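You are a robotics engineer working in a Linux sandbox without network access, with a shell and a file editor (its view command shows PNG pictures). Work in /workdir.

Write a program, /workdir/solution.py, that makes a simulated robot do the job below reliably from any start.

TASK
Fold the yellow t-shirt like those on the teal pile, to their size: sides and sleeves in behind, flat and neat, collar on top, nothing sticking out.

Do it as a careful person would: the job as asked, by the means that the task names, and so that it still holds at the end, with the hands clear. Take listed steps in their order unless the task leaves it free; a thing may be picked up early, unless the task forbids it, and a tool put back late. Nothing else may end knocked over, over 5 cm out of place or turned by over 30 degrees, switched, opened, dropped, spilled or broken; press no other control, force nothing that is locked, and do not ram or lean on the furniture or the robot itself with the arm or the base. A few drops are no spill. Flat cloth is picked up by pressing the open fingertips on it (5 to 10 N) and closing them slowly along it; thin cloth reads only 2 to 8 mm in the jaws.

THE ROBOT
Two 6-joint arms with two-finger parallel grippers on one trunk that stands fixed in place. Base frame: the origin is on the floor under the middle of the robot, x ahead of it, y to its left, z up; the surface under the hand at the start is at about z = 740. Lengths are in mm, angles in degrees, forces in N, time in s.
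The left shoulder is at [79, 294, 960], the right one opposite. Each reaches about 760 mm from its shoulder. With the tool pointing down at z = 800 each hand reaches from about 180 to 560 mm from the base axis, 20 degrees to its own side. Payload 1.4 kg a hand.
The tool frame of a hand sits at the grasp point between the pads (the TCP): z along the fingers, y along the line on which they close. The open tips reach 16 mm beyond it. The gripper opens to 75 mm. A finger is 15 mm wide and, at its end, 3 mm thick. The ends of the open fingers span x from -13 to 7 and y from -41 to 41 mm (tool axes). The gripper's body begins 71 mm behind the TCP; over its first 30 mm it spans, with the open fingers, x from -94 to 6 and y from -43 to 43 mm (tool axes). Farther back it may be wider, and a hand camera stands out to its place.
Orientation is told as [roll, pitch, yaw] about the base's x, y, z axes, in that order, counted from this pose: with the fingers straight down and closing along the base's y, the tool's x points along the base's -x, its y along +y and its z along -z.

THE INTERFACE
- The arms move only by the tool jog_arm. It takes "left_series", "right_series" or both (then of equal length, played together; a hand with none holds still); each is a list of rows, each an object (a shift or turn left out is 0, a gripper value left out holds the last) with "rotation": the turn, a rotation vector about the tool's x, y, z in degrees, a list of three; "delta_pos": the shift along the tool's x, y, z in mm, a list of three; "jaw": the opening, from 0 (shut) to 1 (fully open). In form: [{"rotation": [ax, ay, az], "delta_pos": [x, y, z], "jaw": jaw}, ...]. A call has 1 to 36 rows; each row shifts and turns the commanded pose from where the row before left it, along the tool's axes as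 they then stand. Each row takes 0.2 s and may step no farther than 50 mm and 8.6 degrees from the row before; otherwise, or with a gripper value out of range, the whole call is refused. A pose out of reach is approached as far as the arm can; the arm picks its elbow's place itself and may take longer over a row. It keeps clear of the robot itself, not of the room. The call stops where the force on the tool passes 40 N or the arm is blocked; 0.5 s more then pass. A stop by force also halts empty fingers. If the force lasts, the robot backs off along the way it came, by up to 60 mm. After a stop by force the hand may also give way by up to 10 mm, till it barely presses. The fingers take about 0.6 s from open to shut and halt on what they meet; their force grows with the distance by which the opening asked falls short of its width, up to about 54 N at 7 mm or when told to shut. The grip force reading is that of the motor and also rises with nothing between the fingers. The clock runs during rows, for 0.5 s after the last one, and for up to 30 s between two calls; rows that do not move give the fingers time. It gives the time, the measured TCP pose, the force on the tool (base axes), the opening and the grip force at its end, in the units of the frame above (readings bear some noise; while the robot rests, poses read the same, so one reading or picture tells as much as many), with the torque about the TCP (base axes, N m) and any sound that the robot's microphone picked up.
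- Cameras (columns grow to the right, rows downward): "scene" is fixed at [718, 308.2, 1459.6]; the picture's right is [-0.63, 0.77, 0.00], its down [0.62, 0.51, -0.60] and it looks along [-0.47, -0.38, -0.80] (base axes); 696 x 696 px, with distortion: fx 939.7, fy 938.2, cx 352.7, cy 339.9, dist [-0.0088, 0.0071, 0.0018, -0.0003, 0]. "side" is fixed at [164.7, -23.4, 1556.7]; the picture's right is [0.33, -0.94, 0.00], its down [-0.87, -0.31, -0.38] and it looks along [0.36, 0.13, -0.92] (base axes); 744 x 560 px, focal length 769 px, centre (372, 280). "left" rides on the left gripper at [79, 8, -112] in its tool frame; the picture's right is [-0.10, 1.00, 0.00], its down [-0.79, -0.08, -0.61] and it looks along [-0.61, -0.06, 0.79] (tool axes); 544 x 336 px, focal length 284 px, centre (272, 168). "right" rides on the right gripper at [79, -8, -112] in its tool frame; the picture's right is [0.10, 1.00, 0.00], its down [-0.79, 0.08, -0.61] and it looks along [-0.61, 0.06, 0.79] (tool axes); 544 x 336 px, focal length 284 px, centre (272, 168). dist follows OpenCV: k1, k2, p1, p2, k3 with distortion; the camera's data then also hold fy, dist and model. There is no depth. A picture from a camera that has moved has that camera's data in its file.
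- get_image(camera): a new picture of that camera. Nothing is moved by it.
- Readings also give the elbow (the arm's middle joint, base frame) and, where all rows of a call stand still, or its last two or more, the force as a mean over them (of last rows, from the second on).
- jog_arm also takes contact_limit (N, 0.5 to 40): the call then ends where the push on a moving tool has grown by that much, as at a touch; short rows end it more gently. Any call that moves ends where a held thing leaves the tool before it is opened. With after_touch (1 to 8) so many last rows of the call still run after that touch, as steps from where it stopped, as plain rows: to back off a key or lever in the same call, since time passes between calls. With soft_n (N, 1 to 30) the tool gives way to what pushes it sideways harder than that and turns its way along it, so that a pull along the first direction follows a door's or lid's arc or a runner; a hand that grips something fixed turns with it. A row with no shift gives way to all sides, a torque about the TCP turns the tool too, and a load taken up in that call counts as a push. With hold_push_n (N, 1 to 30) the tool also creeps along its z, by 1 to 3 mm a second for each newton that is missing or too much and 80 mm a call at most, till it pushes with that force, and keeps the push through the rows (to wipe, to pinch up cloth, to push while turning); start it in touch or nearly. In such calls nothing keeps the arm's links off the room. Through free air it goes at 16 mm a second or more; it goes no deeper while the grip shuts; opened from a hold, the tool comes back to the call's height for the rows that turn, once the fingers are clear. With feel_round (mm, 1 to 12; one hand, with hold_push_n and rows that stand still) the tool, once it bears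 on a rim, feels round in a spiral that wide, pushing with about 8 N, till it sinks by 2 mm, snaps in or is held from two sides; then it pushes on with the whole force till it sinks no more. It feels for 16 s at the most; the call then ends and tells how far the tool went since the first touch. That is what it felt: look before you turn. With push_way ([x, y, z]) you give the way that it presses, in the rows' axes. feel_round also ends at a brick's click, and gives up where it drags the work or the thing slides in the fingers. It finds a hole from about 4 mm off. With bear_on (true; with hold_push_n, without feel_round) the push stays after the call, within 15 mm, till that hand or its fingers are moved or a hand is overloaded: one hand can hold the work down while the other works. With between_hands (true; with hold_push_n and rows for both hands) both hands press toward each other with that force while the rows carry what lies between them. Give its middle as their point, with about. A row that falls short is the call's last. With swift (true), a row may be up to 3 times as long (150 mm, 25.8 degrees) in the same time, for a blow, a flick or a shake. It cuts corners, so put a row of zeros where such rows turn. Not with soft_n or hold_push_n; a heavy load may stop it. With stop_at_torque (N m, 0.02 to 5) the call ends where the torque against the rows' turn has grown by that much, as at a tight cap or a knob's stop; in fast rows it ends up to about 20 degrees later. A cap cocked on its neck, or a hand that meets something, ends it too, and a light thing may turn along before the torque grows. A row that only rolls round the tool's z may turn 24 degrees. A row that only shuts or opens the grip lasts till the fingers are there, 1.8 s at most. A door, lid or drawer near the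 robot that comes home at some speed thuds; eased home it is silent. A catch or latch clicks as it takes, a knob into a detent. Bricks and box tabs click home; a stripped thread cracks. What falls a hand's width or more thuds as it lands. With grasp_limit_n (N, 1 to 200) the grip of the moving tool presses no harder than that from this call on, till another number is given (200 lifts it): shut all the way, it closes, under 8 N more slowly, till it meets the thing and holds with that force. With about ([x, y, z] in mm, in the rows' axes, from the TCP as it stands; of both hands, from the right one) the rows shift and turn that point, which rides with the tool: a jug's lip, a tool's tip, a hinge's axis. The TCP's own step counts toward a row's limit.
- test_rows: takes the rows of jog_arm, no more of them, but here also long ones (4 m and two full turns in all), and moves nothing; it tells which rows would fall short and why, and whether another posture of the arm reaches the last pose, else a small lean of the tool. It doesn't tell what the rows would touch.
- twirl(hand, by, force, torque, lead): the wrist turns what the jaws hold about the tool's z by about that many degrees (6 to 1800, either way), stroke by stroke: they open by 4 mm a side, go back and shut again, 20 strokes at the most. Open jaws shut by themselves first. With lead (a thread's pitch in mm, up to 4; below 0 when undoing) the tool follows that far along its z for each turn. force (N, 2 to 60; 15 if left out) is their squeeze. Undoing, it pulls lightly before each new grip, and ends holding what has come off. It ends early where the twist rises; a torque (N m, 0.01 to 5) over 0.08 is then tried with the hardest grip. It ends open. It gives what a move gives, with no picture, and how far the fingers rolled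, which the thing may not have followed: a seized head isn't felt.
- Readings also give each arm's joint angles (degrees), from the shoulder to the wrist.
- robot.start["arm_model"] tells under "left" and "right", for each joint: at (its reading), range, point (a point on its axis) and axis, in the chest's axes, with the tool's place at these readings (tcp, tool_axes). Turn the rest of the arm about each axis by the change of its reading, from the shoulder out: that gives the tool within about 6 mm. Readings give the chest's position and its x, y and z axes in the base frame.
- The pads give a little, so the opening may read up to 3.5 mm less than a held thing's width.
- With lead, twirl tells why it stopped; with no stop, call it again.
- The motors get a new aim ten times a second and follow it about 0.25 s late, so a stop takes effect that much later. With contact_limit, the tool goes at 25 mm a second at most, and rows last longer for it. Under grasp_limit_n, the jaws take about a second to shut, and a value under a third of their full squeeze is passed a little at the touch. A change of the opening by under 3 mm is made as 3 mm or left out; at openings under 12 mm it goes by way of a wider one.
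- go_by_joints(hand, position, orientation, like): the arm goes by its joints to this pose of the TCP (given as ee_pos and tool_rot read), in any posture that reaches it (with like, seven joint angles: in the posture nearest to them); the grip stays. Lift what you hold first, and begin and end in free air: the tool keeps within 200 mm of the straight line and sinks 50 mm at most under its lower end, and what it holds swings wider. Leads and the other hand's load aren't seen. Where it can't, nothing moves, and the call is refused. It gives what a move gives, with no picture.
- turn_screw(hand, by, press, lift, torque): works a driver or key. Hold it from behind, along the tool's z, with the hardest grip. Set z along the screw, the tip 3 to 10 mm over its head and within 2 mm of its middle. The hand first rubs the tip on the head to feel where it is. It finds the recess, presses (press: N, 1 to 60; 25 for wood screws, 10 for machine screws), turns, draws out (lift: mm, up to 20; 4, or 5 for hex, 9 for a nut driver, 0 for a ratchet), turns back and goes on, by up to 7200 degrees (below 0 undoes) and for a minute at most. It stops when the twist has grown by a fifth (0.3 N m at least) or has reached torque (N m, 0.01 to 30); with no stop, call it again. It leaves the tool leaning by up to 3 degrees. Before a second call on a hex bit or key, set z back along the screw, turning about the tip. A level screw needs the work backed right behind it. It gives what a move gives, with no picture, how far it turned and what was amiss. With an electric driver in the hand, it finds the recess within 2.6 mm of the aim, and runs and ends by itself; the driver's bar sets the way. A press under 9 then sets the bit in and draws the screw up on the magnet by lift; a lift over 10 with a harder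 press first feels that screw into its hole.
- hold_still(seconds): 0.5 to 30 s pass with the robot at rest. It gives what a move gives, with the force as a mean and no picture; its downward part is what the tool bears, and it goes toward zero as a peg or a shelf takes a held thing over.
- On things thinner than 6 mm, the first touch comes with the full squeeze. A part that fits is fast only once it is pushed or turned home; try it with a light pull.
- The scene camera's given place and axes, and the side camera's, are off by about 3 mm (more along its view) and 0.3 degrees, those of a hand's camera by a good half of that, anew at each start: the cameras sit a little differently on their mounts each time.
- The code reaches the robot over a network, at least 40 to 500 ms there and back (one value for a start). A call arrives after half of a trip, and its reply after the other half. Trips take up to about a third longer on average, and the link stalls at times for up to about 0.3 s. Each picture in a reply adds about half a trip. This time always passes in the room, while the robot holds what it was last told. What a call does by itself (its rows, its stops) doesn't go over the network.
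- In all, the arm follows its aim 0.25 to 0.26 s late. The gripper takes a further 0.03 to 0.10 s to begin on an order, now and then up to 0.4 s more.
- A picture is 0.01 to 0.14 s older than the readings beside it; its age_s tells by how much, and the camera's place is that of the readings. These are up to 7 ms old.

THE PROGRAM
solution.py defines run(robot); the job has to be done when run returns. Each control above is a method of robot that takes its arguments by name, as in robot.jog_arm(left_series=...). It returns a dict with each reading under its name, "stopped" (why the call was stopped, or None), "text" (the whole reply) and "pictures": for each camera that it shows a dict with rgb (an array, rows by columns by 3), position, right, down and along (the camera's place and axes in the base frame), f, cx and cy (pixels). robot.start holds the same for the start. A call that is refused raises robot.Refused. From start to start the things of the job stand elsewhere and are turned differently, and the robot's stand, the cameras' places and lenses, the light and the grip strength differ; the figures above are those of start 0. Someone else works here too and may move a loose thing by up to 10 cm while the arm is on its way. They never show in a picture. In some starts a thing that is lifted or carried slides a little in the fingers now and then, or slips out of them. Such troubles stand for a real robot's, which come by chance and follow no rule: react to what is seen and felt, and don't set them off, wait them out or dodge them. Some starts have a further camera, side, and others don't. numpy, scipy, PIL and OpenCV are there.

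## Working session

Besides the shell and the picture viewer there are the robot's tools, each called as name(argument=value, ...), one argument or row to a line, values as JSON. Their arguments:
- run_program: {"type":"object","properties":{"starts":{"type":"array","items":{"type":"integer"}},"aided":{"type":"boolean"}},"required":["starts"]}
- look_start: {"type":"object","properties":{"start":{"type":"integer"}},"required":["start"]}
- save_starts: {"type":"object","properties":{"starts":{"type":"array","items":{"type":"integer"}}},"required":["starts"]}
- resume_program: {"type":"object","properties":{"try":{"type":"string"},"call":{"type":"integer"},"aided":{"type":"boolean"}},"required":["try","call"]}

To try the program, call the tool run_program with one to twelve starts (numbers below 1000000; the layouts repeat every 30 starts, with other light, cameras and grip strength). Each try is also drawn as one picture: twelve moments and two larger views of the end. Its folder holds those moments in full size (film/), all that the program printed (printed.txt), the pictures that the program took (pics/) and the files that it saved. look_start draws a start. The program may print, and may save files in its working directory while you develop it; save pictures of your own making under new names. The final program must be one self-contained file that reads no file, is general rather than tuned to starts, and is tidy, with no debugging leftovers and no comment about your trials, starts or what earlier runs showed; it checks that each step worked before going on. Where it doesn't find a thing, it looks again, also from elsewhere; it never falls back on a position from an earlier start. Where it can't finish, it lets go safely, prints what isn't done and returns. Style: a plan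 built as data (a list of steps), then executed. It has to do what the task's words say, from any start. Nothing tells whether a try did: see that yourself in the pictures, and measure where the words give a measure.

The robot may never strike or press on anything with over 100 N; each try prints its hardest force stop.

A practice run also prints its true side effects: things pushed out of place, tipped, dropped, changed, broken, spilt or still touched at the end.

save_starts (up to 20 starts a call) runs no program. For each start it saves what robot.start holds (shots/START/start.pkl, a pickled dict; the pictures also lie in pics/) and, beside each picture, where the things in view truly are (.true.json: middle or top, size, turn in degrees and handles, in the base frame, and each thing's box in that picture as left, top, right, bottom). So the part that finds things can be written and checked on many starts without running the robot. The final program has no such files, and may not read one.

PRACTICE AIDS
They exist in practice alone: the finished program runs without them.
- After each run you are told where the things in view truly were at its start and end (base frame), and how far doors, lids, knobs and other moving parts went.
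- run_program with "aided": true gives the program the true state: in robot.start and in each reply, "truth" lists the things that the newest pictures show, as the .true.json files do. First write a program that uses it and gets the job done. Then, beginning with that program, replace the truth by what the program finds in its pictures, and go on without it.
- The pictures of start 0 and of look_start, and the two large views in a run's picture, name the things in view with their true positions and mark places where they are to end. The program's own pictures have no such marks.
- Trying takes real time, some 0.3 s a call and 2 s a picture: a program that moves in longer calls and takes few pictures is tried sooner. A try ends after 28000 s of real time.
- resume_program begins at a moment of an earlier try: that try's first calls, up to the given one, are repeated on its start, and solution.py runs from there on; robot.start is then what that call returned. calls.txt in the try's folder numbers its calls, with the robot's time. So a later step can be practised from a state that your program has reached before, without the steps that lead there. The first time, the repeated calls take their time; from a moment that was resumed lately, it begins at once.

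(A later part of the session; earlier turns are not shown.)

run_program(
  starts=[0,1,2,16,7,8,9,10,12,6,19,21],
  aided=true,
)

```text
start 0: the program ran to its end; ended at 194 s after 114 calls; force stops 1, the hardest at 40 N; side effects: none; picture: runs/026_start0/film.png
truly, at the start (base frame, mm): yellow t-shirt middle [558.0, 68.0, 742.0], its own corners (two of the hem, then the upper outer ends) [[360.0, -92.0, 742.0], [346.0, 209.0, 742.0], [648.0, 303.0, 743.0], [670.0, -157.0, 743.0]], the middle of its top edge [738.0, 77.0, 742.0], 100% lying open; folded teal t-shirt middle [542.0, -320.0, 770.0], turned -96.0 degrees; folded teal t-shirt middle [547.0, -315.0, 750.0], turned -98.0 degrees
truly, at the end (base frame, mm): yellow t-shirt middle [395.0, 3.0, 751.0], its own corners (two of the hem, then the upper outer ends) [[312.0, -31.0, 749.0], [314.0, 46.0, 754.0], [387.0, -28.0, 751.0], [360.0, 47.0, 756.0]], the middle of its top edge [300.0, 19.0, 747.0], 28% lying open; glazed lid middle [464.0, 595.0, 758.0], turned 0.0 degrees; folded teal t-shirt middle [542.0, -320.0, 770.0], turned -96.0 degrees; folded teal t-shirt middle [547.0, -315.0, 750.0], turned -98.0 degrees

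start 1: the program ran to its end; ended at 183 s after 96 calls; force stops 0; side effects: none; picture: runs/026_start1/film.png
truly, at the start (base frame, mm): yellow t-shirt middle [504.0, -11.0, 742.0], its own corners (two of the hem, then the upper outer ends) [[283.0, -137.0, 742.0], [317.0, 162.0, 742.0], [630.0, 207.0, 743.0], [578.0, -251.0, 743.0]], the middle of its top edge [683.0, -31.0, 742.0], 100% lying open; folded teal t-shirt middle [386.0, -440.0, 770.0], turned -95.0 degrees; folded teal t-shirt middle [392.0, -436.0, 750.0], turned -97.0 degrees; glazed lid middle [414.0, 495.0, 758.0], turned 0.0 degrees
truly, at the end (base frame, mm): yellow t-shirt middle [385.0, 0.0, 751.0], its own corners (two of the hem, then the upper outer ends) [[304.0, -30.0, 750.0], [310.0, 37.0, 749.0], [342.0, -24.0, 747.0], [347.0, 30.0, 753.0]], the middle of its top edge [291.0, -13.0, 745.0], 29% lying open; folded teal t-shirt middle [386.0, -440.0, 770.0], turned -95.0 degrees; folded teal t-shirt middle [392.0, -436.0, 750.0], turned -97.0 degrees; glazed lid middle [414.0, 495.0, 758.0], turned 0.0 degrees

start 2: the program ran to its end; ended at 215 s after 103 calls; force stops 0; side effects: none; picture: runs/026_start2/film.png
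truly, at the start (base frame, mm): yellow t-shirt middle [457.0, -52.0, 742.0], its own corners (two of the hem, then the upper outer ends) [[321.0, -267.0, 742.0], [212.0, 14.0, 742.0], [468.0, 199.0, 743.0], [635.0, -230.0, 743.0]], the middle of its top edge [625.0, 13.0, 742.0], 100% lying open; folded teal t-shirt middle [322.0, -465.0, 770.0], turned -76.0 degrees; folded teal t-shirt middle [326.0, -455.0, 750.0], turned -78.0 degrees
truly, at the end (base frame, mm): yellow t-shirt middle [393.0, 3.0, 750.0], its own corners (two of the hem, then the upper outer ends) [[289.0, -34.0, 750.0], [299.0, 47.0, 750.0], [352.0, -22.0, 745.0], [379.0, 64.0, 754.0]], the middle of its top edge [304.0, -5.0, 746.0], 28% lying open; folded teal t-shirt middle [322.0, -465.0, 770.0], turned -76.0 degrees; folded teal t-shirt middle [326.0, -455.0, 750.0], turned -78.0 degrees; glazed lid middle [364.0, 445.0, 758.0], turned 0.0 degrees; short divider middle [364.0, 625.0, 770.0], turned 0.0 degrees; divider rack middle [364.0, 625.0, 753.0], turned -90.0 degrees; short divider middle [364.0, 657.0, 770.0], turned 0.0 degrees

start 16: the program ran to its end; ended at 206 s after 123 calls; force stops 0; side effects: none; picture: runs/026_start16/film.png
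truly, at the start (base frame, mm): yellow t-shirt middle [525.0, 110.0, 742.0], its own corners (two of the hem, then the upper outer ends) [[329.0, -52.0, 742.0], [311.0, 249.0, 742.0], [612.0, 346.0, 743.0], [639.0, -113.0, 743.0]], the middle of its top edge [705.0, 121.0, 742.0], 100% lying open; folded teal t-shirt middle [537.0, -263.0, 770.0], turned -93.0 degrees; folded teal t-shirt middle [542.0, -258.0, 750.0], turned -95.0 degrees
truly, at the end (base frame, mm): yellow t-shirt middle [476.0, 112.0, 743.0], its own corners (two of the hem, then the upper outer ends) [[277.0, -43.0, 742.0], [273.0, 257.0, 742.0], [580.0, 336.0, 742.0], [562.0, -63.0, 743.0]], the middle of its top edge [655.0, 105.0, 742.0], 100% lying open; glazed lid middle [464.0, 645.0, 758.0], turned 0.0 degrees; folded teal t-shirt middle [542.0, -214.0, 770.0], turned -80.0 degrees; short divider middle [464.0, 825.0, 770.0], turned 0.0 degrees; folded teal t-shirt middle [547.0, -208.0, 750.0], turned -85.0 degrees; divider rack middle [464.0, 825.0, 753.0], turned -90.0 degrees

start 7: the program ran to its end; ended at 169 s after 95 calls; force stops 0; side effects: none; picture: runs/026_start7/film.png
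truly, at the start (base frame, mm): yellow t-shirt middle [426.0, 105.0, 742.0], its own corners (two of the hem, then the upper outer ends) [[222.0, -47.0, 742.0], [220.0, 254.0, 742.0], [525.0, 336.0, 743.0], [528.0, -124.0, 743.0]], the middle of its top edge [606.0, 107.0, 742.0], 100% lying open; folded teal t-shirt middle [375.0, -294.0, 770.0], turned -100.0 degrees; folded teal t-shirt middle [379.0, -290.0, 750.0], turned -103.0 degrees
truly, at the end (base frame, mm): yellow t-shirt middle [396.0, -1.0, 751.0], its own corners (two of the hem, then the upper outer ends) [[320.0, -39.0, 751.0], [319.0, 26.0, 749.0], [364.0, -37.0, 749.0], [362.0, 47.0, 756.0]], the middle of its top edge [300.0, -9.0, 742.0], 28% lying open; glazed lid middle [314.0, 645.0, 758.0], turned 0.0 degrees; folded teal t-shirt middle [375.0, -294.0, 770.0], turned -100.0 degrees; folded teal t-shirt middle [379.0, -290.0, 750.0], turned -103.0 degrees

start 8: the program ran to its end; ended at 195 s after 108 calls; force stops 0; side effects: none; picture: runs/026_start8/film.png
truly, at the start (base frame, mm): yellow t-shirt middle [436.0, 58.0, 742.0], its own corners (two of the hem, then the upper outer ends) [[205.0, -49.0, 742.0], [264.0, 246.0, 742.0], [580.0, 264.0, 743.0], [490.0, -188.0, 743.0]], the middle of its top edge [612.0, 23.0, 742.0], 100% lying open; folded teal t-shirt middle [315.0, -343.0, 770.0], turned -113.0 degrees; folded teal t-shirt middle [318.0, -341.0, 750.0], turned -115.0 degrees
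truly, at the end (base frame, mm): yellow t-shirt middle [392.0, -2.0, 751.0], its own corners (two of the hem, then the upper outer ends) [[310.0, -29.0, 750.0], [317.0, 57.0, 752.0], [360.0, -22.0, 745.0], [359.0, 38.0, 753.0]], the middle of its top edge [293.0, -4.0, 742.0], 30% lying open; folded teal t-shirt middle [315.0, -343.0, 770.0], turned -113.0 degrees; glazed lid middle [364.0, 545.0, 758.0], turned 0.0 degrees; folded teal t-shirt middle [318.0, -341.0, 750.0], turned -115.0 degrees

start 9: the program ran to its end; ended at 200 s after 117 calls; force stops 0; side effects: none; picture: runs/026_start9/film.png
truly, at the start (base frame, mm): yellow t-shirt middle [395.0, 121.0, 742.0], its own corners (two of the hem, then the upper outer ends) [[187.0, -26.0, 742.0], [192.0, 275.0, 742.0], [500.0, 350.0, 743.0], [492.0, -111.0, 743.0]], the middle of its top edge [575.0, 118.0, 742.0], 100% lying open; folded teal t-shirt middle [312.0, -290.0, 770.0], turned -84.0 degrees; folded teal t-shirt middle [318.0, -282.0, 750.0], turned -87.0 degrees; glazed lid middle [364.0, 645.0, 758.0], turned 0.0 degrees
truly, at the end (base frame, mm): yellow t-shirt middle [397.0, -4.0, 751.0], its own corners (two of the hem, then the upper outer ends) [[311.0, -52.0, 750.0], [316.0, 35.0, 750.0], [373.0, -57.0, 749.0], [379.0, 55.0, 754.0]], the middle of its top edge [297.0, 2.0, 742.0], 28% lying open; folded teal t-shirt middle [312.0, -290.0, 770.0], turned -84.0 degrees; glazed lid middle [364.0, 645.0, 758.0], turned 0.0 degrees; folded teal t-shirt middle [318.0, -282.0, 750.0], turned -87.0 degrees

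start 10: the program ran to its end; ended at 149 s after 83 calls; force stops 0; side effects: none; picture: runs/026_start10/film.png
truly, at the start (base frame, mm): yellow t-shirt middle [504.0, -48.0, 742.0], its own corners (two of the hem, then the upper outer ends) [[300.0, -200.0, 742.0], [298.0, 102.0, 742.0], [604.0, 183.0, 743.0], [606.0, -278.0, 743.0]], the middle of its top edge [684.0, -47.0, 742.0], 100% lying open; folded teal t-shirt middle [452.0, -461.0, 770.0], turned -88.0 degrees; folded teal t-shirt middle [458.0, -456.0, 750.0], turned -91.0 degrees
truly, at the end (base frame, mm): yellow t-shirt middle [395.0, 3.0, 751.0], its own corners (two of the hem, then the upper outer ends) [[304.0, -36.0, 751.0], [309.0, 49.0, 749.0], [359.0, 5.0, 745.0], [361.0, 33.0, 753.0]], the middle of its top edge [306.0, -5.0, 747.0], 31% lying open; glazed lid middle [414.0, 495.0, 758.0], turned 0.0 degrees; folded teal t-shirt middle [452.0, -461.0, 770.0], turned -88.0 degrees; folded teal t-shirt middle [458.0, -456.0, 750.0], turned -91.0 degrees; short divider middle [414.0, 675.0, 770.0], turned 0.0 degrees; divider rack middle [414.0, 675.0, 753.0], turned -90.0 degrees; short divider middle [414.0, 707.0, 770.0], turned 0.0 degrees

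start 12: the program ran to its end; ended at 140 s after 79 calls; force stops 0; side effects: none; picture: runs/026_start12/film.png
truly, at the start (base frame, mm): yellow t-shirt middle [458.0, 43.0, 742.0], its own corners (two of the hem, then the upper outer ends) [[253.0, -108.0, 742.0], [252.0, 193.0, 742.0], [558.0, 274.0, 743.0], [560.0, -187.0, 743.0]], the middle of its top edge [638.0, 44.0, 742.0], 100% lying open; folded teal t-shirt middle [454.0, -393.0, 770.0], turned -81.0 degrees; folded teal t-shirt middle [459.0, -384.0, 750.0], turned -83.0 degrees
truly, at the end (base frame, mm): yellow t-shirt middle [394.0, 0.0, 750.0], its own corners (two of the hem, then the upper outer ends) [[305.0, -34.0, 756.0], [310.0, 38.0, 749.0], [362.0, -30.0, 749.0], [373.0, 44.0, 755.0]], the middle of its top edge [300.0, -11.0, 752.0], 29% lying open; glazed lid middle [414.0, 545.0, 758.0], turned 0.0 degrees; folded teal t-shirt middle [454.0, -393.0, 770.0], turned -81.0 degrees; folded teal t-shirt middle [459.0, -384.0, 750.0], turned -83.0 degrees; short divider middle [414.0, 725.0, 770.0], turned 0.0 degrees; divider rack middle [414.0, 725.0, 753.0], turned -90.0 degrees; short divider middle [414.0, 757.0, 770.0], turned 0.0 degrees

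start 6: the program ran to its end; ended at 146 s after 87 calls; force stops 0; side effects: none; picture: runs/026_start6/film.png
truly, at the start (base frame, mm): yellow t-shirt middle [494.0, 130.0, 742.0], its own corners (two of the hem, then the upper outer ends) [[294.0, -27.0, 742.0], [284.0, 274.0, 742.0], [587.0, 364.0, 743.0], [602.0, -97.0, 743.0]], the middle of its top edge [674.0, 136.0, 742.0], 100% lying open; folded teal t-shirt middle [409.0, -300.0, 770.0], turned -93.0 degrees; folded teal t-shirt middle [415.0, -296.0, 750.0], turned -95.0 degrees
truly, at the end (base frame, mm): yellow t-shirt middle [398.0, 1.0, 751.0], its own corners (two of the hem, then the upper outer ends) [[299.0, -52.0, 756.0], [308.0, 24.0, 748.0], [378.0, -12.0, 745.0], [378.0, 35.0, 755.0]], the middle of its top edge [312.0, -14.0, 746.0], 28% lying open; folded teal t-shirt middle [409.0, -300.0, 770.0], turned -93.0 degrees; folded teal t-shirt middle [415.0, -296.0, 750.0], turned -95.0 degrees; glazed lid middle [464.0, 645.0, 758.0], turned 0.0 degrees; short divider middle [464.0, 825.0, 770.0], turned 0.0 degrees; divider rack middle [464.0, 825.0, 753.0], turned -90.0 degrees

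start 19: the program ran to its end; ended at 188 s after 91 calls; force stops 0; side effects: none; picture: runs/026_start19/film.png
truly, at the start (base frame, mm): yellow t-shirt middle [415.0, 134.0, 742.0], its own corners (two of the hem, then the upper outer ends) [[258.0, -65.0, 742.0], [178.0, 225.0, 742.0], [452.0, 383.0, 743.0], [574.0, -61.0, 743.0]], the middle of its top edge [589.0, 182.0, 742.0], 100% lying open; folded teal t-shirt middle [314.0, -244.0, 770.0], turned -96.0 degrees; folded teal t-shirt middle [320.0, -239.0, 750.0], turned -98.0 degrees; glazed lid middle [364.0, 645.0, 758.0], turned 0.0 degrees
truly, at the end (base frame, mm): yellow t-shirt middle [399.0, -7.0, 750.0], its own corners (two of the hem, then the upper outer ends) [[317.0, -56.0, 756.0], [315.0, 39.0, 750.0], [364.0, -35.0, 745.0], [361.0, 34.0, 752.0]], the middle of its top edge [304.0, -17.0, 743.0], 30% lying open; glazed lid middle [364.0, 645.0, 758.0], turned 0.0 degrees; folded teal t-shirt middle [314.0, -244.0, 770.0], turned -96.0 degrees; folded teal t-shirt middle [320.0, -239.0, 750.0], turned -98.0 degrees

start 21: the program ran to its end; ended at 170 s after 96 calls; force stops 0; side effects: none; picture: runs/026_start21/film.png
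truly, at the start (base frame, mm): yellow t-shirt middle [463.0, -10.0, 742.0], its own corners (two of the hem, then the upper outer ends) [[296.0, -202.0, 742.0], [229.0, 91.0, 742.0], [510.0, 237.0, 743.0], [612.0, -212.0, 743.0]], the middle of its top edge [638.0, 30.0, 742.0], 100% lying open; folded teal t-shirt middle [433.0, -443.0, 770.0], turned -102.0 degrees; folded teal t-shirt middle [437.0, -440.0, 750.0], turned -105.0 degrees
truly, at the end (base frame, mm): yellow t-shirt middle [388.0, 0.0, 751.0], its own corners (two of the hem, then the upper outer ends) [[302.0, -18.0, 748.0], [313.0, 43.0, 750.0], [343.0, -39.0, 749.0], [352.0, 43.0, 755.0]], the middle of its top edge [297.0, -3.0, 749.0], 27% lying open; folded teal t-shirt middle [433.0, -443.0, 770.0], turned -102.0 degrees; glazed lid middle [414.0, 495.0, 758.0], turned 0.0 degrees; folded teal t-shirt middle [437.0, -440.0, 750.0], turned -105.0 degrees; short divider middle [414.0, 675.0, 770.0], turned 0.0 degrees; divider rack middle [414.0, 675.0, 753.0], turned -90.0 degrees; short divider middle [414.0, 707.0, 770.0], turned 0.0 degrees
```

```bash
cd /workdir && cut -c1-190 runs/026_start16/log.txt | head -120
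```

```text
VAR {'noside': 1}
[1 1s t=2.9] park:294 l cmd=[270.0, 480.0, 930.0] tip=[267.4, 477.5, 930.1] rot=[0.0, 0.0, 30.0] F=[-3.0, -4.0, -1.0] w=74.9 g=0.0
[1 1s t=2.9] park:294 r cmd=[270.0, -480.0, 930.0] tip=[269.9, -479.9, 932.7] rot=[-0.0, -0.0, -30.0] F=[-4.0, 4.0, -2.0] w=74.9 g=0.0
[3 4s t=6.9] look:468 l cmd=[430.0, 240.0, 990.0] tip=[429.3, 240.8, 989.8] rot=[0.0, -0.0, -84.0] F=[-6.0, 2.0, -5.0] w=74.9 g=0.1
[5 7s t=11.1] park:294 l cmd=[270.0, 480.0, 930.0] tip=[270.0, 479.2, 931.0] rot=[0.0, 0.0, 30.0] F=[3.0, 3.0, 2.0] w=74.9 g=0.1
[5 7s t=11.1] park:294 r cmd=[270.0, -480.0, 930.0] tip=[269.3, -480.9, 932.7] rot=[-0.0, -0.0, -30.0] F=[-0.0, 1.0, -0.0] w=74.9 g=0.1
[6 11s t=15.1] look:468 r cmd=[430.0, -240.0, 990.0] tip=[429.2, -241.4, 990.8] rot=[-0.0, -0.0, 84.0] F=[-5.0, -2.0, -3.0] w=74.9 g=0.1
[8 16s t=19.1] park:294 l cmd=[270.0, 480.0, 930.0] tip=[269.5, 479.7, 930.8] rot=[0.0, 0.0, 30.0] F=[1.0, 0.0, 0.0] w=74.9 g=0.1
[8 16s t=19.1] park:294 r cmd=[270.0, -480.0, 930.0] tip=[271.6, -478.9, 931.9] rot=[-0.0, -0.0, -30.0] F=[2.0, -1.0, 1.0] w=74.9 g=0.1
[9] TRUTH top 748.0 c [525.0, 110.0, 742.0] [[329.0, -52.0, 742.0], [311.0, 249.0, 742.0], [612.0, 346.0, 743.0], [639.0, -113.0, 743.0]] [705.0, 121.0, 742.0]
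[9] LOOK () [324.0, 89.0] 3.3 seen 0.91 like 0.943 L [150, 150, 198, 230, 146] R [145, 172, 172, 234, 146] s -2 403 rect [407.0, 480.0]
[10 21s t=23.3] slide:699 l cmd=[429.0, 200.0, 783.0] tip=[429.4, 199.0, 786.5] rot=[-0.0, -28.0, -42.0] F=[-0.0, 1.0, 2.0] w=36.0 g=0.0
[10 21s t=23.3] slide:699 r cmd=[439.0, -10.0, 783.0] tip=[436.8, -12.0, 784.7] rot=[0.0, -28.0, 48.0] F=[-3.0, -3.0, 0.0] w=36.0 g=0.0
[12 24s t=24.9] touch:282 l cmd=[429.0, 200.0, 745.0] tip=[429.1, 198.8, 748.0] rot=[-0.0, -28.0, -42.0] F=[-1.0, 0.0, 2.0] w=36.0 g=0.1
[12 24s t=24.9] touch:282 r cmd=[439.0, -10.0, 745.0] tip=[439.4, -9.0, 748.9] rot=[0.0, -28.0, 48.0] F=[1.0, 0.0, 1.0] w=36.0 g=0.1
[13 35s t=27.5] slide:705 l cmd=[359.0, 186.0, 736.0] tip=[365.1, 185.2, 738.2] rot=[-1.0, -26.0, -45.0] F=[4.0, -2.0, -2.0] w=36.0 g=0.0
[13 35s t=27.5] slide:705 r cmd=[355.0, -42.0, 733.0] tip=[372.8, -29.0, 745.2] rot=[0.0, -29.0, 44.0] F=[4.0, 1.0, 3.0] w=36.0 g=0.2
[14 42s t=29.1] slide:706 l cmd=[365.0, 185.0, 768.0] tip=[362.9, 185.7, 765.8] rot=[-0.0, -28.0, -45.0] F=[0.0, -0.0, -1.0] w=36.0 g=0.0
[14 42s t=29.1] slide:706 r cmd=[373.0, -29.0, 775.0] tip=[371.7, -30.6, 771.7] rot=[0.0, -28.0, 44.0] F=[0.0, -2.0, -2.0] w=36.0 g=0.1
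SLID to [270.0, 78.0] 0.0
[15 44s t=32.4] park:294 l cmd=[270.0, 480.0, 930.0] tip=[270.3, 477.3, 930.2] rot=[-0.0, -0.0, 30.0] F=[-4.0, -4.0, -1.0] w=36.0 g=0.1
[15 44s t=32.4] park:294 r cmd=[270.0, -480.0, 930.0] tip=[270.6, -478.2, 930.7] rot=[0.0, -0.0, -30.0] F=[-4.0, 3.0, -2.0] w=36.0 g=0.0
[17 47s t=36.3] look:468 l cmd=[430.0, 240.0, 990.0] tip=[428.5, 240.9, 989.8] rot=[0.0, -0.0, -84.0] F=[-4.0, 1.0, -2.0] w=74.9 g=0.0
[19 51s t=40.4] park:294 l cmd=[270.0, 480.0, 930.0] tip=[270.6, 479.2, 932.7] rot=[0.0, -0.0, 29.0] F=[0.0, 1.0, 1.0] w=74.9 g=0.1
[19 51s t=40.4] park:294 r cmd=[270.0, -480.0, 930.0] tip=[270.8, -479.1, 930.8] rot=[0.0, -0.0, -30.0] F=[-2.0, 2.0, -1.0] w=36.0 g=0.0
[20] TRUTH top 747.0 c [466.0, 88.0, 742.0] [[263.0, -66.0, 742.0], [260.0, 235.0, 742.0], [564.0, 319.0, 743.0], [570.0, -141.0, 742.0]] [646.0, 90.0, 742.0]
[20] LOOK () [263.0, 76.0] 0.3 seen 0.96 like 0.934 L [150, 150, 199, 231, 143] R [146, 174, 171, 264, 146] s -1 400 rect [402.0, 505.0]
[21 55s t=43.9] pinch:562 l cmd=[284.0, 33.0, 865.0] tip=[282.9, 33.2, 867.1] rot=[-0.0, 0.0, 0.0] F=[2.0, -1.0, -0.0] w=40.0 g=0.0
[21 55s t=43.9] pinch:562 r cmd=[558.0, -258.0, 865.0] tip=[559.3, -259.5, 866.9] rot=[0.0, -10.0, -32.0] F=[-8.0, -2.0, -1.0] w=38.9 g=0.0
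[22 57s t=45.3] set_down:529 l cmd=[284.0, -57.0, 757.0] tip=[283.5, -57.3, 761.3] rot=[-0.0, 0.0, 0.0] F=[-3.0, 5.0, 1.0] w=40.0 g=0.1
[22 57s t=45.3] set_down:529 r cmd=[558.0, -168.0, 761.0] tip=[561.7, -167.5, 778.5] rot=[1.0, -10.0, -32.0] F=[1.0, 0.0, 4.0] w=38.9 g=0.1
[24] OFFSET right 0 [8.0, -35.0] tip [562.0, -168.0, 778.0]
[25] OFFSET left 0 [-3.0, -14.0] tip [283.0, -57.0, 761.0]
[26 62s t=46.8] set_down:538 l cmd=[287.0, -43.0, 757.0] tip=[283.3, -43.5, 755.6] rot=[0.0, 1.0, 0.0] F=[2.0, -5.0, 0.0] w=40.0 g=0.1
[26 62s t=46.8] set_down:538 r cmd=[547.0, -133.0, 761.0] tip=[555.8, -141.8, 777.0] rot=[0.0, -12.0, -32.0] F=[8.0, 2.0, 3.0] w=39.2 g=0.0
[27 65s t=47.8] touch:282 l cmd=[287.0, -43.0, 738.0] tip=[286.4, -47.4, 744.1] rot=[-1.0, 0.0, 0.0] F=[-0.0, 0.0, 4.0] w=40.0 g=0.0
[27 65s t=47.8] touch:282 r cmd=[547.0, -133.0, 740.0] tip=[555.8, -141.2, 773.6] rot=[0.0, -12.0, -32.0] F=[-4.0, -1.0, 9.0] w=39.2 g=0.5
[28] OFFSET right 0 [6.0, -36.0] tip [556.0, -141.0, 774.0]
[29] OFFSET left 0 [-5.0, -14.0] tip [286.0, -47.0, 744.0]
[30 77s t=49.1] set_down:538 l cmd=[289.0, -38.0, 757.0] tip=[287.1, -40.1, 755.7] rot=[-0.0, 0.0, 0.0] F=[3.0, -3.0, -1.0] w=40.0 g=0.0
[30 77s t=49.1] set_down:538 r cmd=[544.0, -125.0, 761.0] tip=[553.3, -133.7, 776.7] rot=[0.0, -12.0, -32.0] F=[-3.0, -3.0, 3.0] w=39.2 g=0.9
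[31 82s t=50.1] touch:282 l cmd=[289.0, -38.0, 738.0] tip=[288.8, -42.2, 743.8] rot=[-1.0, 0.0, 0.0] F=[1.0, -1.0, 4.0] w=40.0 g=0.1
[31 82s t=50.1] touch:282 r cmd=[544.0, -125.0, 740.0] tip=[553.4, -133.3, 773.9] rot=[0.0, -12.0, -32.0] F=[1.0, -1.0, 9.0] w=39.2 g=1.2
[32] OFFSET right 0 [5.0, -37.0] tip [553.0, -133.0, 774.0]
[33] OFFSET left 0 [-4.0, -15.0] tip [289.0, -42.0, 744.0]
[34 150s t=59.4] pinch:567 l cmd=[284.0, -12.0, 723.0] tip=[288.8, -31.6, 741.8] rot=[-1.0, -0.0, 0.0] F=[1.0, -1.0, 7.0] w=0.0 g=4.6
[34 150s t=59.4] pinch:567 r cmd=[546.0, -126.0, 738.0] tip=[548.8, -138.0, 772.4] rot=[-4.0, -9.0, -31.0] F=[-1.0, -2.0, 8.0] w=0.0 g=45.3
[35 160s t=60.4] pinch:568 l cmd=[289.0, -32.0, 741.0] tip=[286.6, -33.1, 745.7] rot=[-1.0, 0.0, 0.0] F=[-1.0, 3.0, 1.0] w=0.0 g=4.6
[35 160s t=60.4] pinch:568 r cmd=[549.0, -138.0, 771.0] tip=[550.0, -141.1, 775.4] rot=[-1.0, -11.0, -32.0] F=[5.0, 2.0, 4.0] w=0.0 g=44.5
[36 166s t=61.5] pinch:572 l cmd=[289.0, -32.0, 771.0] tip=[286.0, -30.2, 767.3] rot=[0.0, 1.0, 0.0] F=[-1.0, 1.0, -1.0] w=20.2 g=0.1
[36 166s t=61.5] pinch:572 r cmd=[549.0, -138.0, 801.0] tip=[548.7, -139.1, 797.4] rot=[-1.0, -10.0, -32.0] F=[6.0, 2.0, -1.0] w=20.2 g=0.0
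[37 168s t=62.5] set_down:529 l cmd=[284.0, -54.0, 757.0] tip=[283.6, -54.5, 760.4] rot=[-0.0, 0.0, 0.0] F=[-1.0, 3.0, 1.0] w=47.2 g=0.1
[37 168s t=62.5] set_down:529 r cmd=[560.0, -165.0, 761.0] tip=[565.1, -163.5, 778.8] rot=[1.0, -11.0, -32.0] F=[-2.0, -1.0, 4.0] w=46.1 g=0.1
[39] OFFSET right 0 [3.0, -42.0] tip [565.0, -164.0, 779.0]
[40] OFFSET left 0 [-4.0, -6.0] tip [284.0, -54.0, 760.0]
[41 175s t=64.0] set_down:538 l cmd=[288.0, -47.0, 757.0] tip=[285.0, -49.5, 757.2] rot=[-0.0, 0.0, 0.0] F=[4.0, -6.0, -1.0] w=47.2 g=0.1
[41 175s t=64.0] set_down:538 r cmd=[552.0, -125.0, 761.0] tip=[561.0, -136.4, 776.6] rot=[-0.0, -12.0, -32.0] F=[-10.0, -6.0, 4.0] w=46.1 g=0.7
[42 181s t=65.0] touch:282 l cmd=[288.0, -47.0, 738.0] tip=[286.9, -50.9, 744.8] rot=[-1.0, 0.0, 0.0] F=[2.0, -4.0, 1.0] w=47.2 g=0.1
[42 181s t=65.0] touch:282 r cmd=[552.0, -125.0, 740.0] tip=[561.7, -134.7, 774.2] rot=[0.0, -12.0, -32.0] F=[7.0, 2.0, 9.0] w=46.1 g=1.3
[43] OFFSET right 0 [-2.0, -48.0] tip [562.0, -135.0, 774.0]
[44] OFFSET left 0 [-6.0, -5.0] tip [287.0, -51.0, 745.0]
[45 192s t=66.6] set_down:538 l cmd=[291.0, -44.0, 757.0] tip=[286.6, -43.9, 753.0] rot=[0.0, 1.0, 0.0] F=[-1.0, 2.0, -1.0] w=47.2 g=0.1
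[45 192s t=66.6] set_down:538 r cmd=[553.0, -107.0, 761.0] tip=[559.7, -122.7, 775.8] rot=[0.0, -13.0, -32.0] F=[-9.0, -6.0, 3.0] w=46.1 g=1.5
[46 196s t=67.7] touch:282 l cmd=[291.0, -44.0, 738.0] tip=[290.3, -48.6, 744.3] rot=[-1.0, 0.0, 0.0] F=[0.0, -0.0, 2.0] w=47.2 g=0.0
[46 196s t=67.7] touch:282 r cmd=[553.0, -107.0, 741.0] tip=[560.3, -121.9, 773.5] rot=[0.0, -13.0, -33.0] F=[-3.0, -3.0, 10.0] w=46.1 g=2.0
Could not fold the right side in: the shirt is not where it was seen
[48 203s t=68.8] let_go:302 l cmd=[291.0, -44.0, 738.0] tip=[290.5, -48.4, 744.4] rot=[-1.0, 0.0, 0.0] F=[0.0, 1.0, 0.0] w=29.9 g=0.4
[48 203s t=68.8] let_go:302 r cmd=[553.0, -107.0, 741.0] tip=[562.2, -119.6, 774.4] rot=[1.0, -14.0, -33.0] F=[4.0, -1.0, 9.0] w=30.2 g=1.4
[49 211s t=72.4] park:294 l cmd=[270.0, 480.0, 930.0] tip=[269.8, 478.1, 929.3] rot=[0.0, 0.0, 30.0] F=[-4.0, -3.0, -1.0] w=29.9 g=0.0
[49 211s t=72.4] park:294 r cmd=[270.0, -480.0, 930.0] tip=[269.8, -480.0, 928.0] rot=[-0.0, 0.0, -30.0] F=[3.0, -1.0, -0.0] w=30.2 g=0.1
[51 214s t=76.4] look:468 l cmd=[430.0, 240.0, 990.0] tip=[428.3, 240.6, 991.1] rot=[0.0, -0.0, -85.0] F=[-2.0, 2.0, -1.0] w=74.9 g=0.0
[53 219s t=80.5] park:294 l cmd=[270.0, 480.0, 930.0] tip=[270.5, 479.1, 932.0] rot=[0.0, -0.0, 29.0] F=[0.0, -1.0, 2.0] w=74.9 g=0.1
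[53 219s t=80.5] park:294 r cmd=[270.0, -480.0, 930.0] tip=[269.6, -480.3, 928.1] rot=[-0.0, 0.0, -30.0] F=[0.0, 1.0, -0.0] w=30.2 g=0.1
[54] TRUTH top 764.0 c [460.0, 81.0, 743.0] [[268.0, -84.0, 742.0], [245.0, 214.0, 742.0], [545.0, 314.0, 742.0], [570.0, -102.0, 751.0]] [639.0, 91.0, 742.0]
[54] LOOK () [257.0, 53.0] 4.0 seen 0.96 like 0.938 L [151, 151, 197, 232, 146] R [142, 177, 168, 235, 146] s 0 398 rect [400.0, 474.0]
[55 225s t=84.7] slide:699 l cmd=[487.0, 175.0, 783.0] tip=[488.1, 174.0, 786.5] rot=[0.0, -28.0, -41.0] F=[-4.0, 1.0, 1.0] w=36.0 g=0.0
[55 225s t=84.7] slide:699 r cmd=[484.0, -36.0, 783.0] tip=[482.8, -39.1, 784.6] rot=[-0.0, -28.0, 49.0] F=[-4.0, -3.0, 1.0] w=36.4 g=0.0
[57 228s t=86.3] touch:282 l cmd=[487.0, 175.0, 745.0] tip=[487.1, 173.2, 749.0] rot=[-0.0, -28.0, -41.0] F=[-0.0, 0.0, 1.0] w=36.0 g=0.0
[57 228s t=86.3] touch:282 r cmd=[484.0, -36.0, 745.0] tip=[485.5, -36.4, 748.9] rot=[-0.0, -28.0, 49.0] F=[-0.0, -2.0, 1.0] w=36.4 g=0.1
[58 245s t=89.1] slide:705 l cmd=[495.0, 262.0, 731.0] tip=[500.1, 255.6, 738.4] rot=[-2.0, -26.0, -45.0] F=[-2.0, -1.0, 2.0] w=36.0 g=0.0
[58 245s t=89.1] slide:705 r cmd=[476.0, 37.0, 723.0] tip=[491.7, 41.8, 745.1] rot=[-0.0, -27.0, 44.0] F=[-6.0, -6.0, 6.0] w=36.4 g=0.0
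[59 253s t=90.7] slide:706 l cmd=[500.0, 256.0, 768.0] tip=[498.5, 253.6, 763.4] rot=[-1.0, -28.0, -46.0] F=[-1.0, -0.0, -1.0] w=36.0 g=0.1
[59 253s t=90.7] slide:706 r cmd=[492.0, 42.0, 775.0] tip=[491.0, 39.1, 769.9] rot=[-0.0, -27.0, 44.0] F=[2.0, 1.0, -2.0] w=36.4 g=0.0
SLID to [270.0, 143.0] 0.0
[60 255s t=94.3] park:294 l cmd=[270.0, 480.0, 930.0] tip=[270.8, 478.9, 929.2] rot=[-0.0, -0.0, 30.0] F=[0.0, 1.0, 0.0] w=36.0 g=0.1
[60 255s t=94.3] park:294 r cmd=[270.0, -480.0, 930.0] tip=[270.3, -478.1, 929.0] rot=[0.0, -0.0, -30.0] F=[-0.0, -0.0, -2.0] w=36.4 g=0.0
[62] TRUTH top 754.0 c [475.0, 159.0, 742.0] [[278.0, 6.0, 742.0], [270.0, 306.0, 742.0], [575.0, 389.0, 741.0], [569.0, -57.0, 747.0]] [655.0, 160.0, 742.0]
[62] LOOK () [273.0, 147.0] 1.0 seen 0.93 like 0.974 L [147, 147, 193, 227, 139] R [146, 147, 188, 229, 134] s 1 396 rect [395.0, 468.0]
[63 262s t=98.6] slide:699 l cmd=[473.0, 256.0, 783.0] tip=[474.1, 256.2, 787.2] rot=[0.0, -28.0, -44.0] F=[-3.0, 0.0, 2.0] w=36.0 g=0.1
[63 262s t=98.6] slide:699 r cmd=[474.0, 46.0, 783.0] tip=[473.2, 43.3, 784.0] rot=[0.0, -28.0, 46.0] F=[-3.0, -2.0, 2.0] w=36.4 g=0.0
[65 265s t=100.3] touch:282 l cmd=[473.0, 256.0, 745.0] tip=[473.0, 256.1, 748.0] rot=[-0.0, -28.0, -44.0] F=[-3.0, 0.0, 2.0] w=36.0 g=0.0
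[65 265s t=100.3] touch:282 r cmd=[474.0, 46.0, 745.0] tip=[474.6, 45.7, 748.3] rot=[0.0, -28.0, 46.0] F=[-6.0, -5.0, 2.0] w=36.4 g=0.1
[66 289s t=104.5] slide:705 l cmd=[456.0, 106.0, 729.0] tip=[463.3, 104.8, 737.9] rot=[-0.0, -26.0, -45.0] F=[-2.0, 2.0, 3.0] w=36.0 g=0.1
[66 289s t=104.5] slide:705 r cmd=[453.0, -120.0, 730.0] tip=[469.7, -102.6, 744.6] rot=[1.0, -29.0, 45.0] F=[2.0, 3.0, 4.0] w=36.4 g=0.2
[67 299s t=106.1] slide:706 l cmd=[463.0, 105.0, 768.0] tip=[460.5, 104.9, 765.1] rot=[0.0, -28.0, -45.0] F=[-2.0, 0.0, -2.0] w=36.0 g=0.0
[67 299s t=106.1] slide:706 r cmd=[470.0, -103.0, 775.0] tip=[469.2, -102.8, 770.4] rot=[0.0, -28.0, 45.0] F=[0.0, -1.0, -1.0] w=36.4 g=0.0
SLID to [270.0, 8.0] 0.0
[68 303s t=109.1] park:294 l cmd=[270.0, 480.0, 930.0] tip=[270.5, 477.2, 928.6] rot=[-0.0, -0.0, 30.0] F=[1.0, -1.0, -0.0] w=36.0 g=0.0
[68 303s t=109.1] park:294 r cmd=[270.0, -480.0, 930.0] tip=[270.8, -478.9, 929.2] rot=[0.0, -0.0, -30.0] F=[-4.0, 2.0, -2.0] w=36.4 g=0.0
[70 306s t=113.1] look:468 l cmd=[430.0, 240.0, 990.0] tip=[428.8, 241.5, 991.1] rot=[0.0, -0.0, -85.0] F=[-7.0, 2.0, -4.0] w=74.9 g=0.1
[72 309s t=117.1] park:294 l cmd=[270.0, 480.0, 930.0] tip=[269.1, 478.8, 930.8] rot=[-0.0, 0.0, 30.0] F=[-2.0, -1.0, -2.0] w=74.9 g=0.0
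[72 309s t=117.1] park:294 r cmd=[270.0, -480.0, 930.0] tip=[270.9, -480.4, 929.4] rot=[0.0, -0.0, -30.0] F=[-1.0, 1.0, -2.0] w=36.4 g=0.1
[73 311s t=121.1] look:468 r cmd=[430.0, -240.0, 990.0] tip=[430.7, -242.2, 989.6] rot=[-0.0, -0.0, 85.0] F=[-8.0, -2.0, -4.0] w=74.9 g=0.0
[75 314s t=125.1] park:294 l cmd=[270.0, 480.0, 930.0] tip=[269.2, 478.8, 930.8] rot=[-0.0, 0.0, 29.0] F=[-2.0, -0.0, -0.0] w=74.9 g=0.0
[75 314s t=125.1] park:294 r cmd=[270.0, -480.0, 930.0] tip=[271.1, -479.9, 931.3] rot=[-0.0, -0.0, -30.0] F=[3.0, -2.0, 1.0] w=74.9 g=0.0
[76] TRUTH top 777.0 c [468.0, 21.0, 744.0] [[268.0, -133.0, 742.0], [273.0, 167.0, 742.0], [560.0, 244.0, 741.0], [567.0, -118.0, 752.0]] [646.0, 18.0, 742.0]
[76] LOOK () [267.0, -3.0] 1.3 seen 0.90 like 0.904 L [160, 153, 195, 225, 142] R [130, 183, 179, 204, 122] s -2 399 rect [402.0, 446.0]
[77 317s t=129.2] slide:699 l cmd=[477.0, 107.0, 783.0] tip=[475.8, 107.2, 786.4] rot=[-0.0, -28.0, -44.0] F=[-0.0, 1.0, 2.0] w=36.0 g=0.1
[77 317s t=129.2] slide:699 r cmd=[477.0, -103.0, 783.0] tip=[477.1, -103.6, 784.3] rot=[0.0, -28.0, 46.0] F=[-3.0, -1.0, 0.0] w=36.0 g=0.0
[79 323s t=130.8] touch:282 l cmd=[477.0, 107.0, 745.0] tip=[477.2, 107.1, 749.8] rot=[-0.0, -28.0, -44.0] F=[2.0, -1.0, -1.0] w=36.0 g=0.0
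[79 323s t=130.8] touch:282 r cmd=[477.0, -103.0, 745.0] tip=[480.8, -103.0, 749.0] rot=[0.0, -29.0, 46.0] F=[-4.0, -2.0, 1.0] w=36.0 g=0.1
[80 347s t=134.0] slide:705 l cmd=[467.0, 220.0, 733.0] tip=[474.9, 210.5, 737.5] rot=[-2.0, -27.0, -45.0] F=[1.0, -0.0, 1.0] w=36.0 g=0.1
[80 347s t=134.0] slide:705 r cmd=[462.0, -6.0, 726.0] tip=[481.1, -1.2, 745.3] rot=[-1.0, -28.0, 45.0] F=[-4.0, -4.0, 4.0] w=36.0 g=0.0
[81 359s t=135.6] slide:706 l cmd=[475.0, 211.0, 767.0] tip=[471.5, 209.0, 763.5] rot=[-1.0, -28.0, -45.0] F=[-0.0, 0.0, -2.0] w=36.0 g=0.0
[81 359s t=135.6] slide:706 r cmd=[481.0, -1.0, 775.0] tip=[480.5, -3.3, 769.5] rot=[-0.0, -28.0, 45.0] F=[-1.0, -1.0, -1.0] w=36.0 g=0.1
SLID to [270.0, 98.0] 0.0
[82 362s t=139.0] park:294 l cmd=[270.0, 480.0, 930.0] tip=[270.9, 478.3, 928.8] rot=[-0.0, 0.0, 29.0] F=[-3.0, -4.0, -0.0] w=36.0 g=0.0
[82 362s t=139.0] park:294 r cmd=[270.0, -480.0, 930.0] tip=[271.5, -477.9, 928.2] rot=[0.0, -0.0, -30.0] F=[-2.0, 2.0, -2.0] w=36.0 g=0.0
[84 369s t=142.9] look:468 l cmd=[430.0, 240.0, 990.0] tip=[428.5, 240.7, 989.4] rot=[0.0, -0.0, -85.0] F=[-6.0, 2.0, -3.0] w=74.9 g=0.1
[86 374s t=146.9] park:294 l cmd=[270.0, 480.0, 930.0] tip=[269.1, 478.7, 929.9] rot=[-0.0, 1.0, 29.0] F=[-3.0, -4.0, -2.0] w=74.9 g=0.1
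```

```bash
cd /workdir && grep -n -B6 -A6 '!!' runs/026_start0/log.txt | cut -c1-220 | head -70; for d in runs/026_start*; do echo == $d; grep -E 'Could not|Not done|folded to|!!|Traceback|SHOVED' $d/log.txt | cut -c1-200; done
```

```text
35-[25] OFFSET right 0 [-10.0, -11.0] tip [563.0, -153.0, 746.0]
36-[26] OFFSET left 0 [-2.0, 2.0] tip [291.0, -95.0, 742.0]
37-[27 97s t=44.3] pinch:567 l cmd=[285.0, -63.0, 717.0] tip=[289.7, -82.4, 741.3] rot=[-1.0, -0.0, 1.0] F=[-1.0, 1.0, 6.0] w=2.4 g=53.9
38-[27 97s t=44.3] pinch:567 r cmd=[553.0, -145.0, 710.0] tip=[576.4, -141.3, 749.7] rot=[1.0, -11.0, -32.0] F=[-34.0, -11.0, 15.0] w=3.1 g=36.3
39-[28 112s t=46.0] pinch:568 l cmd=[290.0, -82.0, 740.0] tip=[283.1, -81.3, 746.3] rot=[-0.0, 1.0, 1.0] F=[1.0, -2.0, -1.0] w=2.4 g=54.0
40-[28 112s t=46.0] pinch:568 r cmd=[576.0, -141.0, 749.0] tip=[554.1, -150.7, 746.3] rot=[-2.0, -7.0, -32.0] F=[-10.0, -3.0, 1.0] w=3.1 g=36.0
41:  !! stopped in row 3 (right hand): the force on the tool passed its limit at 40 N (the readings are from after the stop) (forearm on the other arm); the commanded pose is now the measured one
42-Could not fold the right side in: stopped in row 3 (right hand): the force on the tool passed its limit at 40 N (the readings are from after the stop) (forearm on the other arm); the commanded pose is now the measured
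43-[29 120s t=47.0] let_go:302 l cmd=[283.0, -81.0, 746.0] tip=[283.5, -81.3, 746.3] rot=[-0.0, 1.0, 1.0] F=[0.0, -1.0, 0.0] w=30.2 g=0.1
44-[29 120s t=47.0] let_go:302 r cmd=[554.0, -151.0, 746.0] tip=[558.0, -149.8, 746.9] rot=[-2.0, -8.0, -32.0] F=[-1.0, -1.0, 0.0] w=30.2 g=0.1
45-[30 130s t=50.9] park:294 l cmd=[270.0, 480.0, 930.0] tip=[270.7, 479.6, 926.5] rot=[-1.0, -0.0, 30.0] F=[-3.0, -3.0, -2.0] w=30.2 g=0.1
46-[30 130s t=50.9] park:294 r cmd=[270.0, -480.0, 930.0] tip=[273.9, -483.5, 924.1] rot=[0.0, -2.0, -30.0] F=[2.0, -2.0, 0.0] w=30.2 g=0.1
47-[32 134s t=54.9] look:468 l cmd=[430.0, 240.0, 990.0] tip=[427.6, 241.0, 990.2] rot=[1.0, -1.0, -84.0] F=[-7.0, 2.0, -5.0] w=74.9 g=0.1
== runs/026_start0
  !! stopped in row 3 (right hand): the force on the tool passed its limit at 40 N (the readings are from after the stop) (forearm on the other arm); the commanded pose is now the measured one
Could not fold the right side in: stopped in row 3 (right hand): the force on the tool passed its limit at 40 N (the readings are from after the stop) (forearm on the other arm); the commanded pose is
The shirt is folded to about 194 x 182 mm.
== runs/026_start1
The shirt is folded to about 195 x 194 mm.
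== runs/026_start10
The shirt is folded to about 191 x 201 mm.
== runs/026_start12
The shirt is folded to about 196 x 186 mm.
== runs/026_start16
Could not fold the right side in: the shirt is not where it was seen
  !! right hand out of reach, approached as far as the arm can: row 10 (row 10: joint 4 at its end (1 is at the shoulder); short by 14.0 mm and 0.0 degrees)
  !! right hand out of reach, approached as far as the arm can: row 1 (row 1: the arm can't take that pose from this posture; short by 11.0 mm and 0.0 degrees)
  !! right hand out of reach, approached as far as the arm can: row 1 (row 1: the arm can't take that pose from this posture; short by 10.0 mm and 0.0 degrees)
  !! right hand out of reach, approached as far as the arm can: row 1 (row 1: the arm can't take that pose from this posture; short by 25.0 mm and 0.0 degrees)
  !! right hand out of reach, approached as far as the arm can: row 1 (row 1: the arm can't take that pose from this posture; short by 24.0 mm and 0.0 degrees)
Could not fold the right side in: a hand could not reach its place
  !! right hand out of reach, approached as far as the arm can: row 10 (row 10: joint 4 at its end (1 is at the shoulder); short by 11.0 mm and 0.0 degrees)
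  !! right hand out of reach, approached as far as the arm can: row 2 (row 2: the arm can't take that pose from this posture; short by 42.0 mm and 0.0 degrees)
  !! right hand out of reach, approached as far as the arm can: row 1 (row 1: the arm can't take that pose from this posture; short by 22.0 mm and 0.0 degrees)
  !! right hand out of reach, approached as far as the arm can: row 1 (row 1: the arm can't take that pose from this posture; short by 26.0 mm and 0.0 degrees)
  !! right hand out of reach, approached as far as the arm can: row 1 (row 1: the arm can't take that pose from this posture; short by 20.0 mm and 0.0 degrees)
Could not fold the right side in: a hand could not reach its place
  !! right hand out of reach, approached as far as the arm can: row 10 (row 10: joint 4 at its end (1 is at the shoulder); short by 14.0 mm and 0.0 degrees)
  !! right hand out of reach, approached as far as the arm can: row 1 (row 1: joint 4 at its end (1 is at the shoulder); short by 12.0 mm and 0.0 degrees)
  !! right hand out of reach, approached as far as the arm can: row 1 (row 1: the arm can't take that pose from this posture; short by 19.0 mm and 0.0 degrees)
  !! right hand out of reach, approached as far as the arm can: row 1 (row 1: the arm can't take that pose from this posture; short by 33.0 mm and 1.0 degrees)
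  !! right hand out of reach, approached as far as the arm can: row 1 (row 1: the arm can't take that pose from this posture; short by 30.0 mm and 0.0 degrees)
Could not fold the right side in: a hand could not reach its place
Not done: fold the right side in; fold the left side in; fold the collar end over; pat the packet flat; have the packet at the teal ones' size and shape
== runs/026_start19
The shirt is folded to about 198 x 188 mm.
== runs/026_start2
The shirt is folded to about 190 x 195 mm.
== runs/026_start21
The shirt is folded to about 196 x 186 mm.
== runs/026_start6
The shirt is folded to about 190 x 187 mm.
== runs/026_start7
SHOVED
Could not lay the shirt ready for its right side: the shirt has been moved
SHOVED
Could not lay the shirt ready for its right side: the shirt has been moved
The shirt is folded to about 200 x 177 mm.
== runs/026_start8
SHOVED
Could not lay the shirt ready for its right side: the shirt has been moved
SHOVED
Could not lay the shirt ready for its left side: the shirt has been moved
The shirt is folded to about 201 x 187 mm.
== runs/026_start9
The shirt is folded to about 203 x 178 mm.
```

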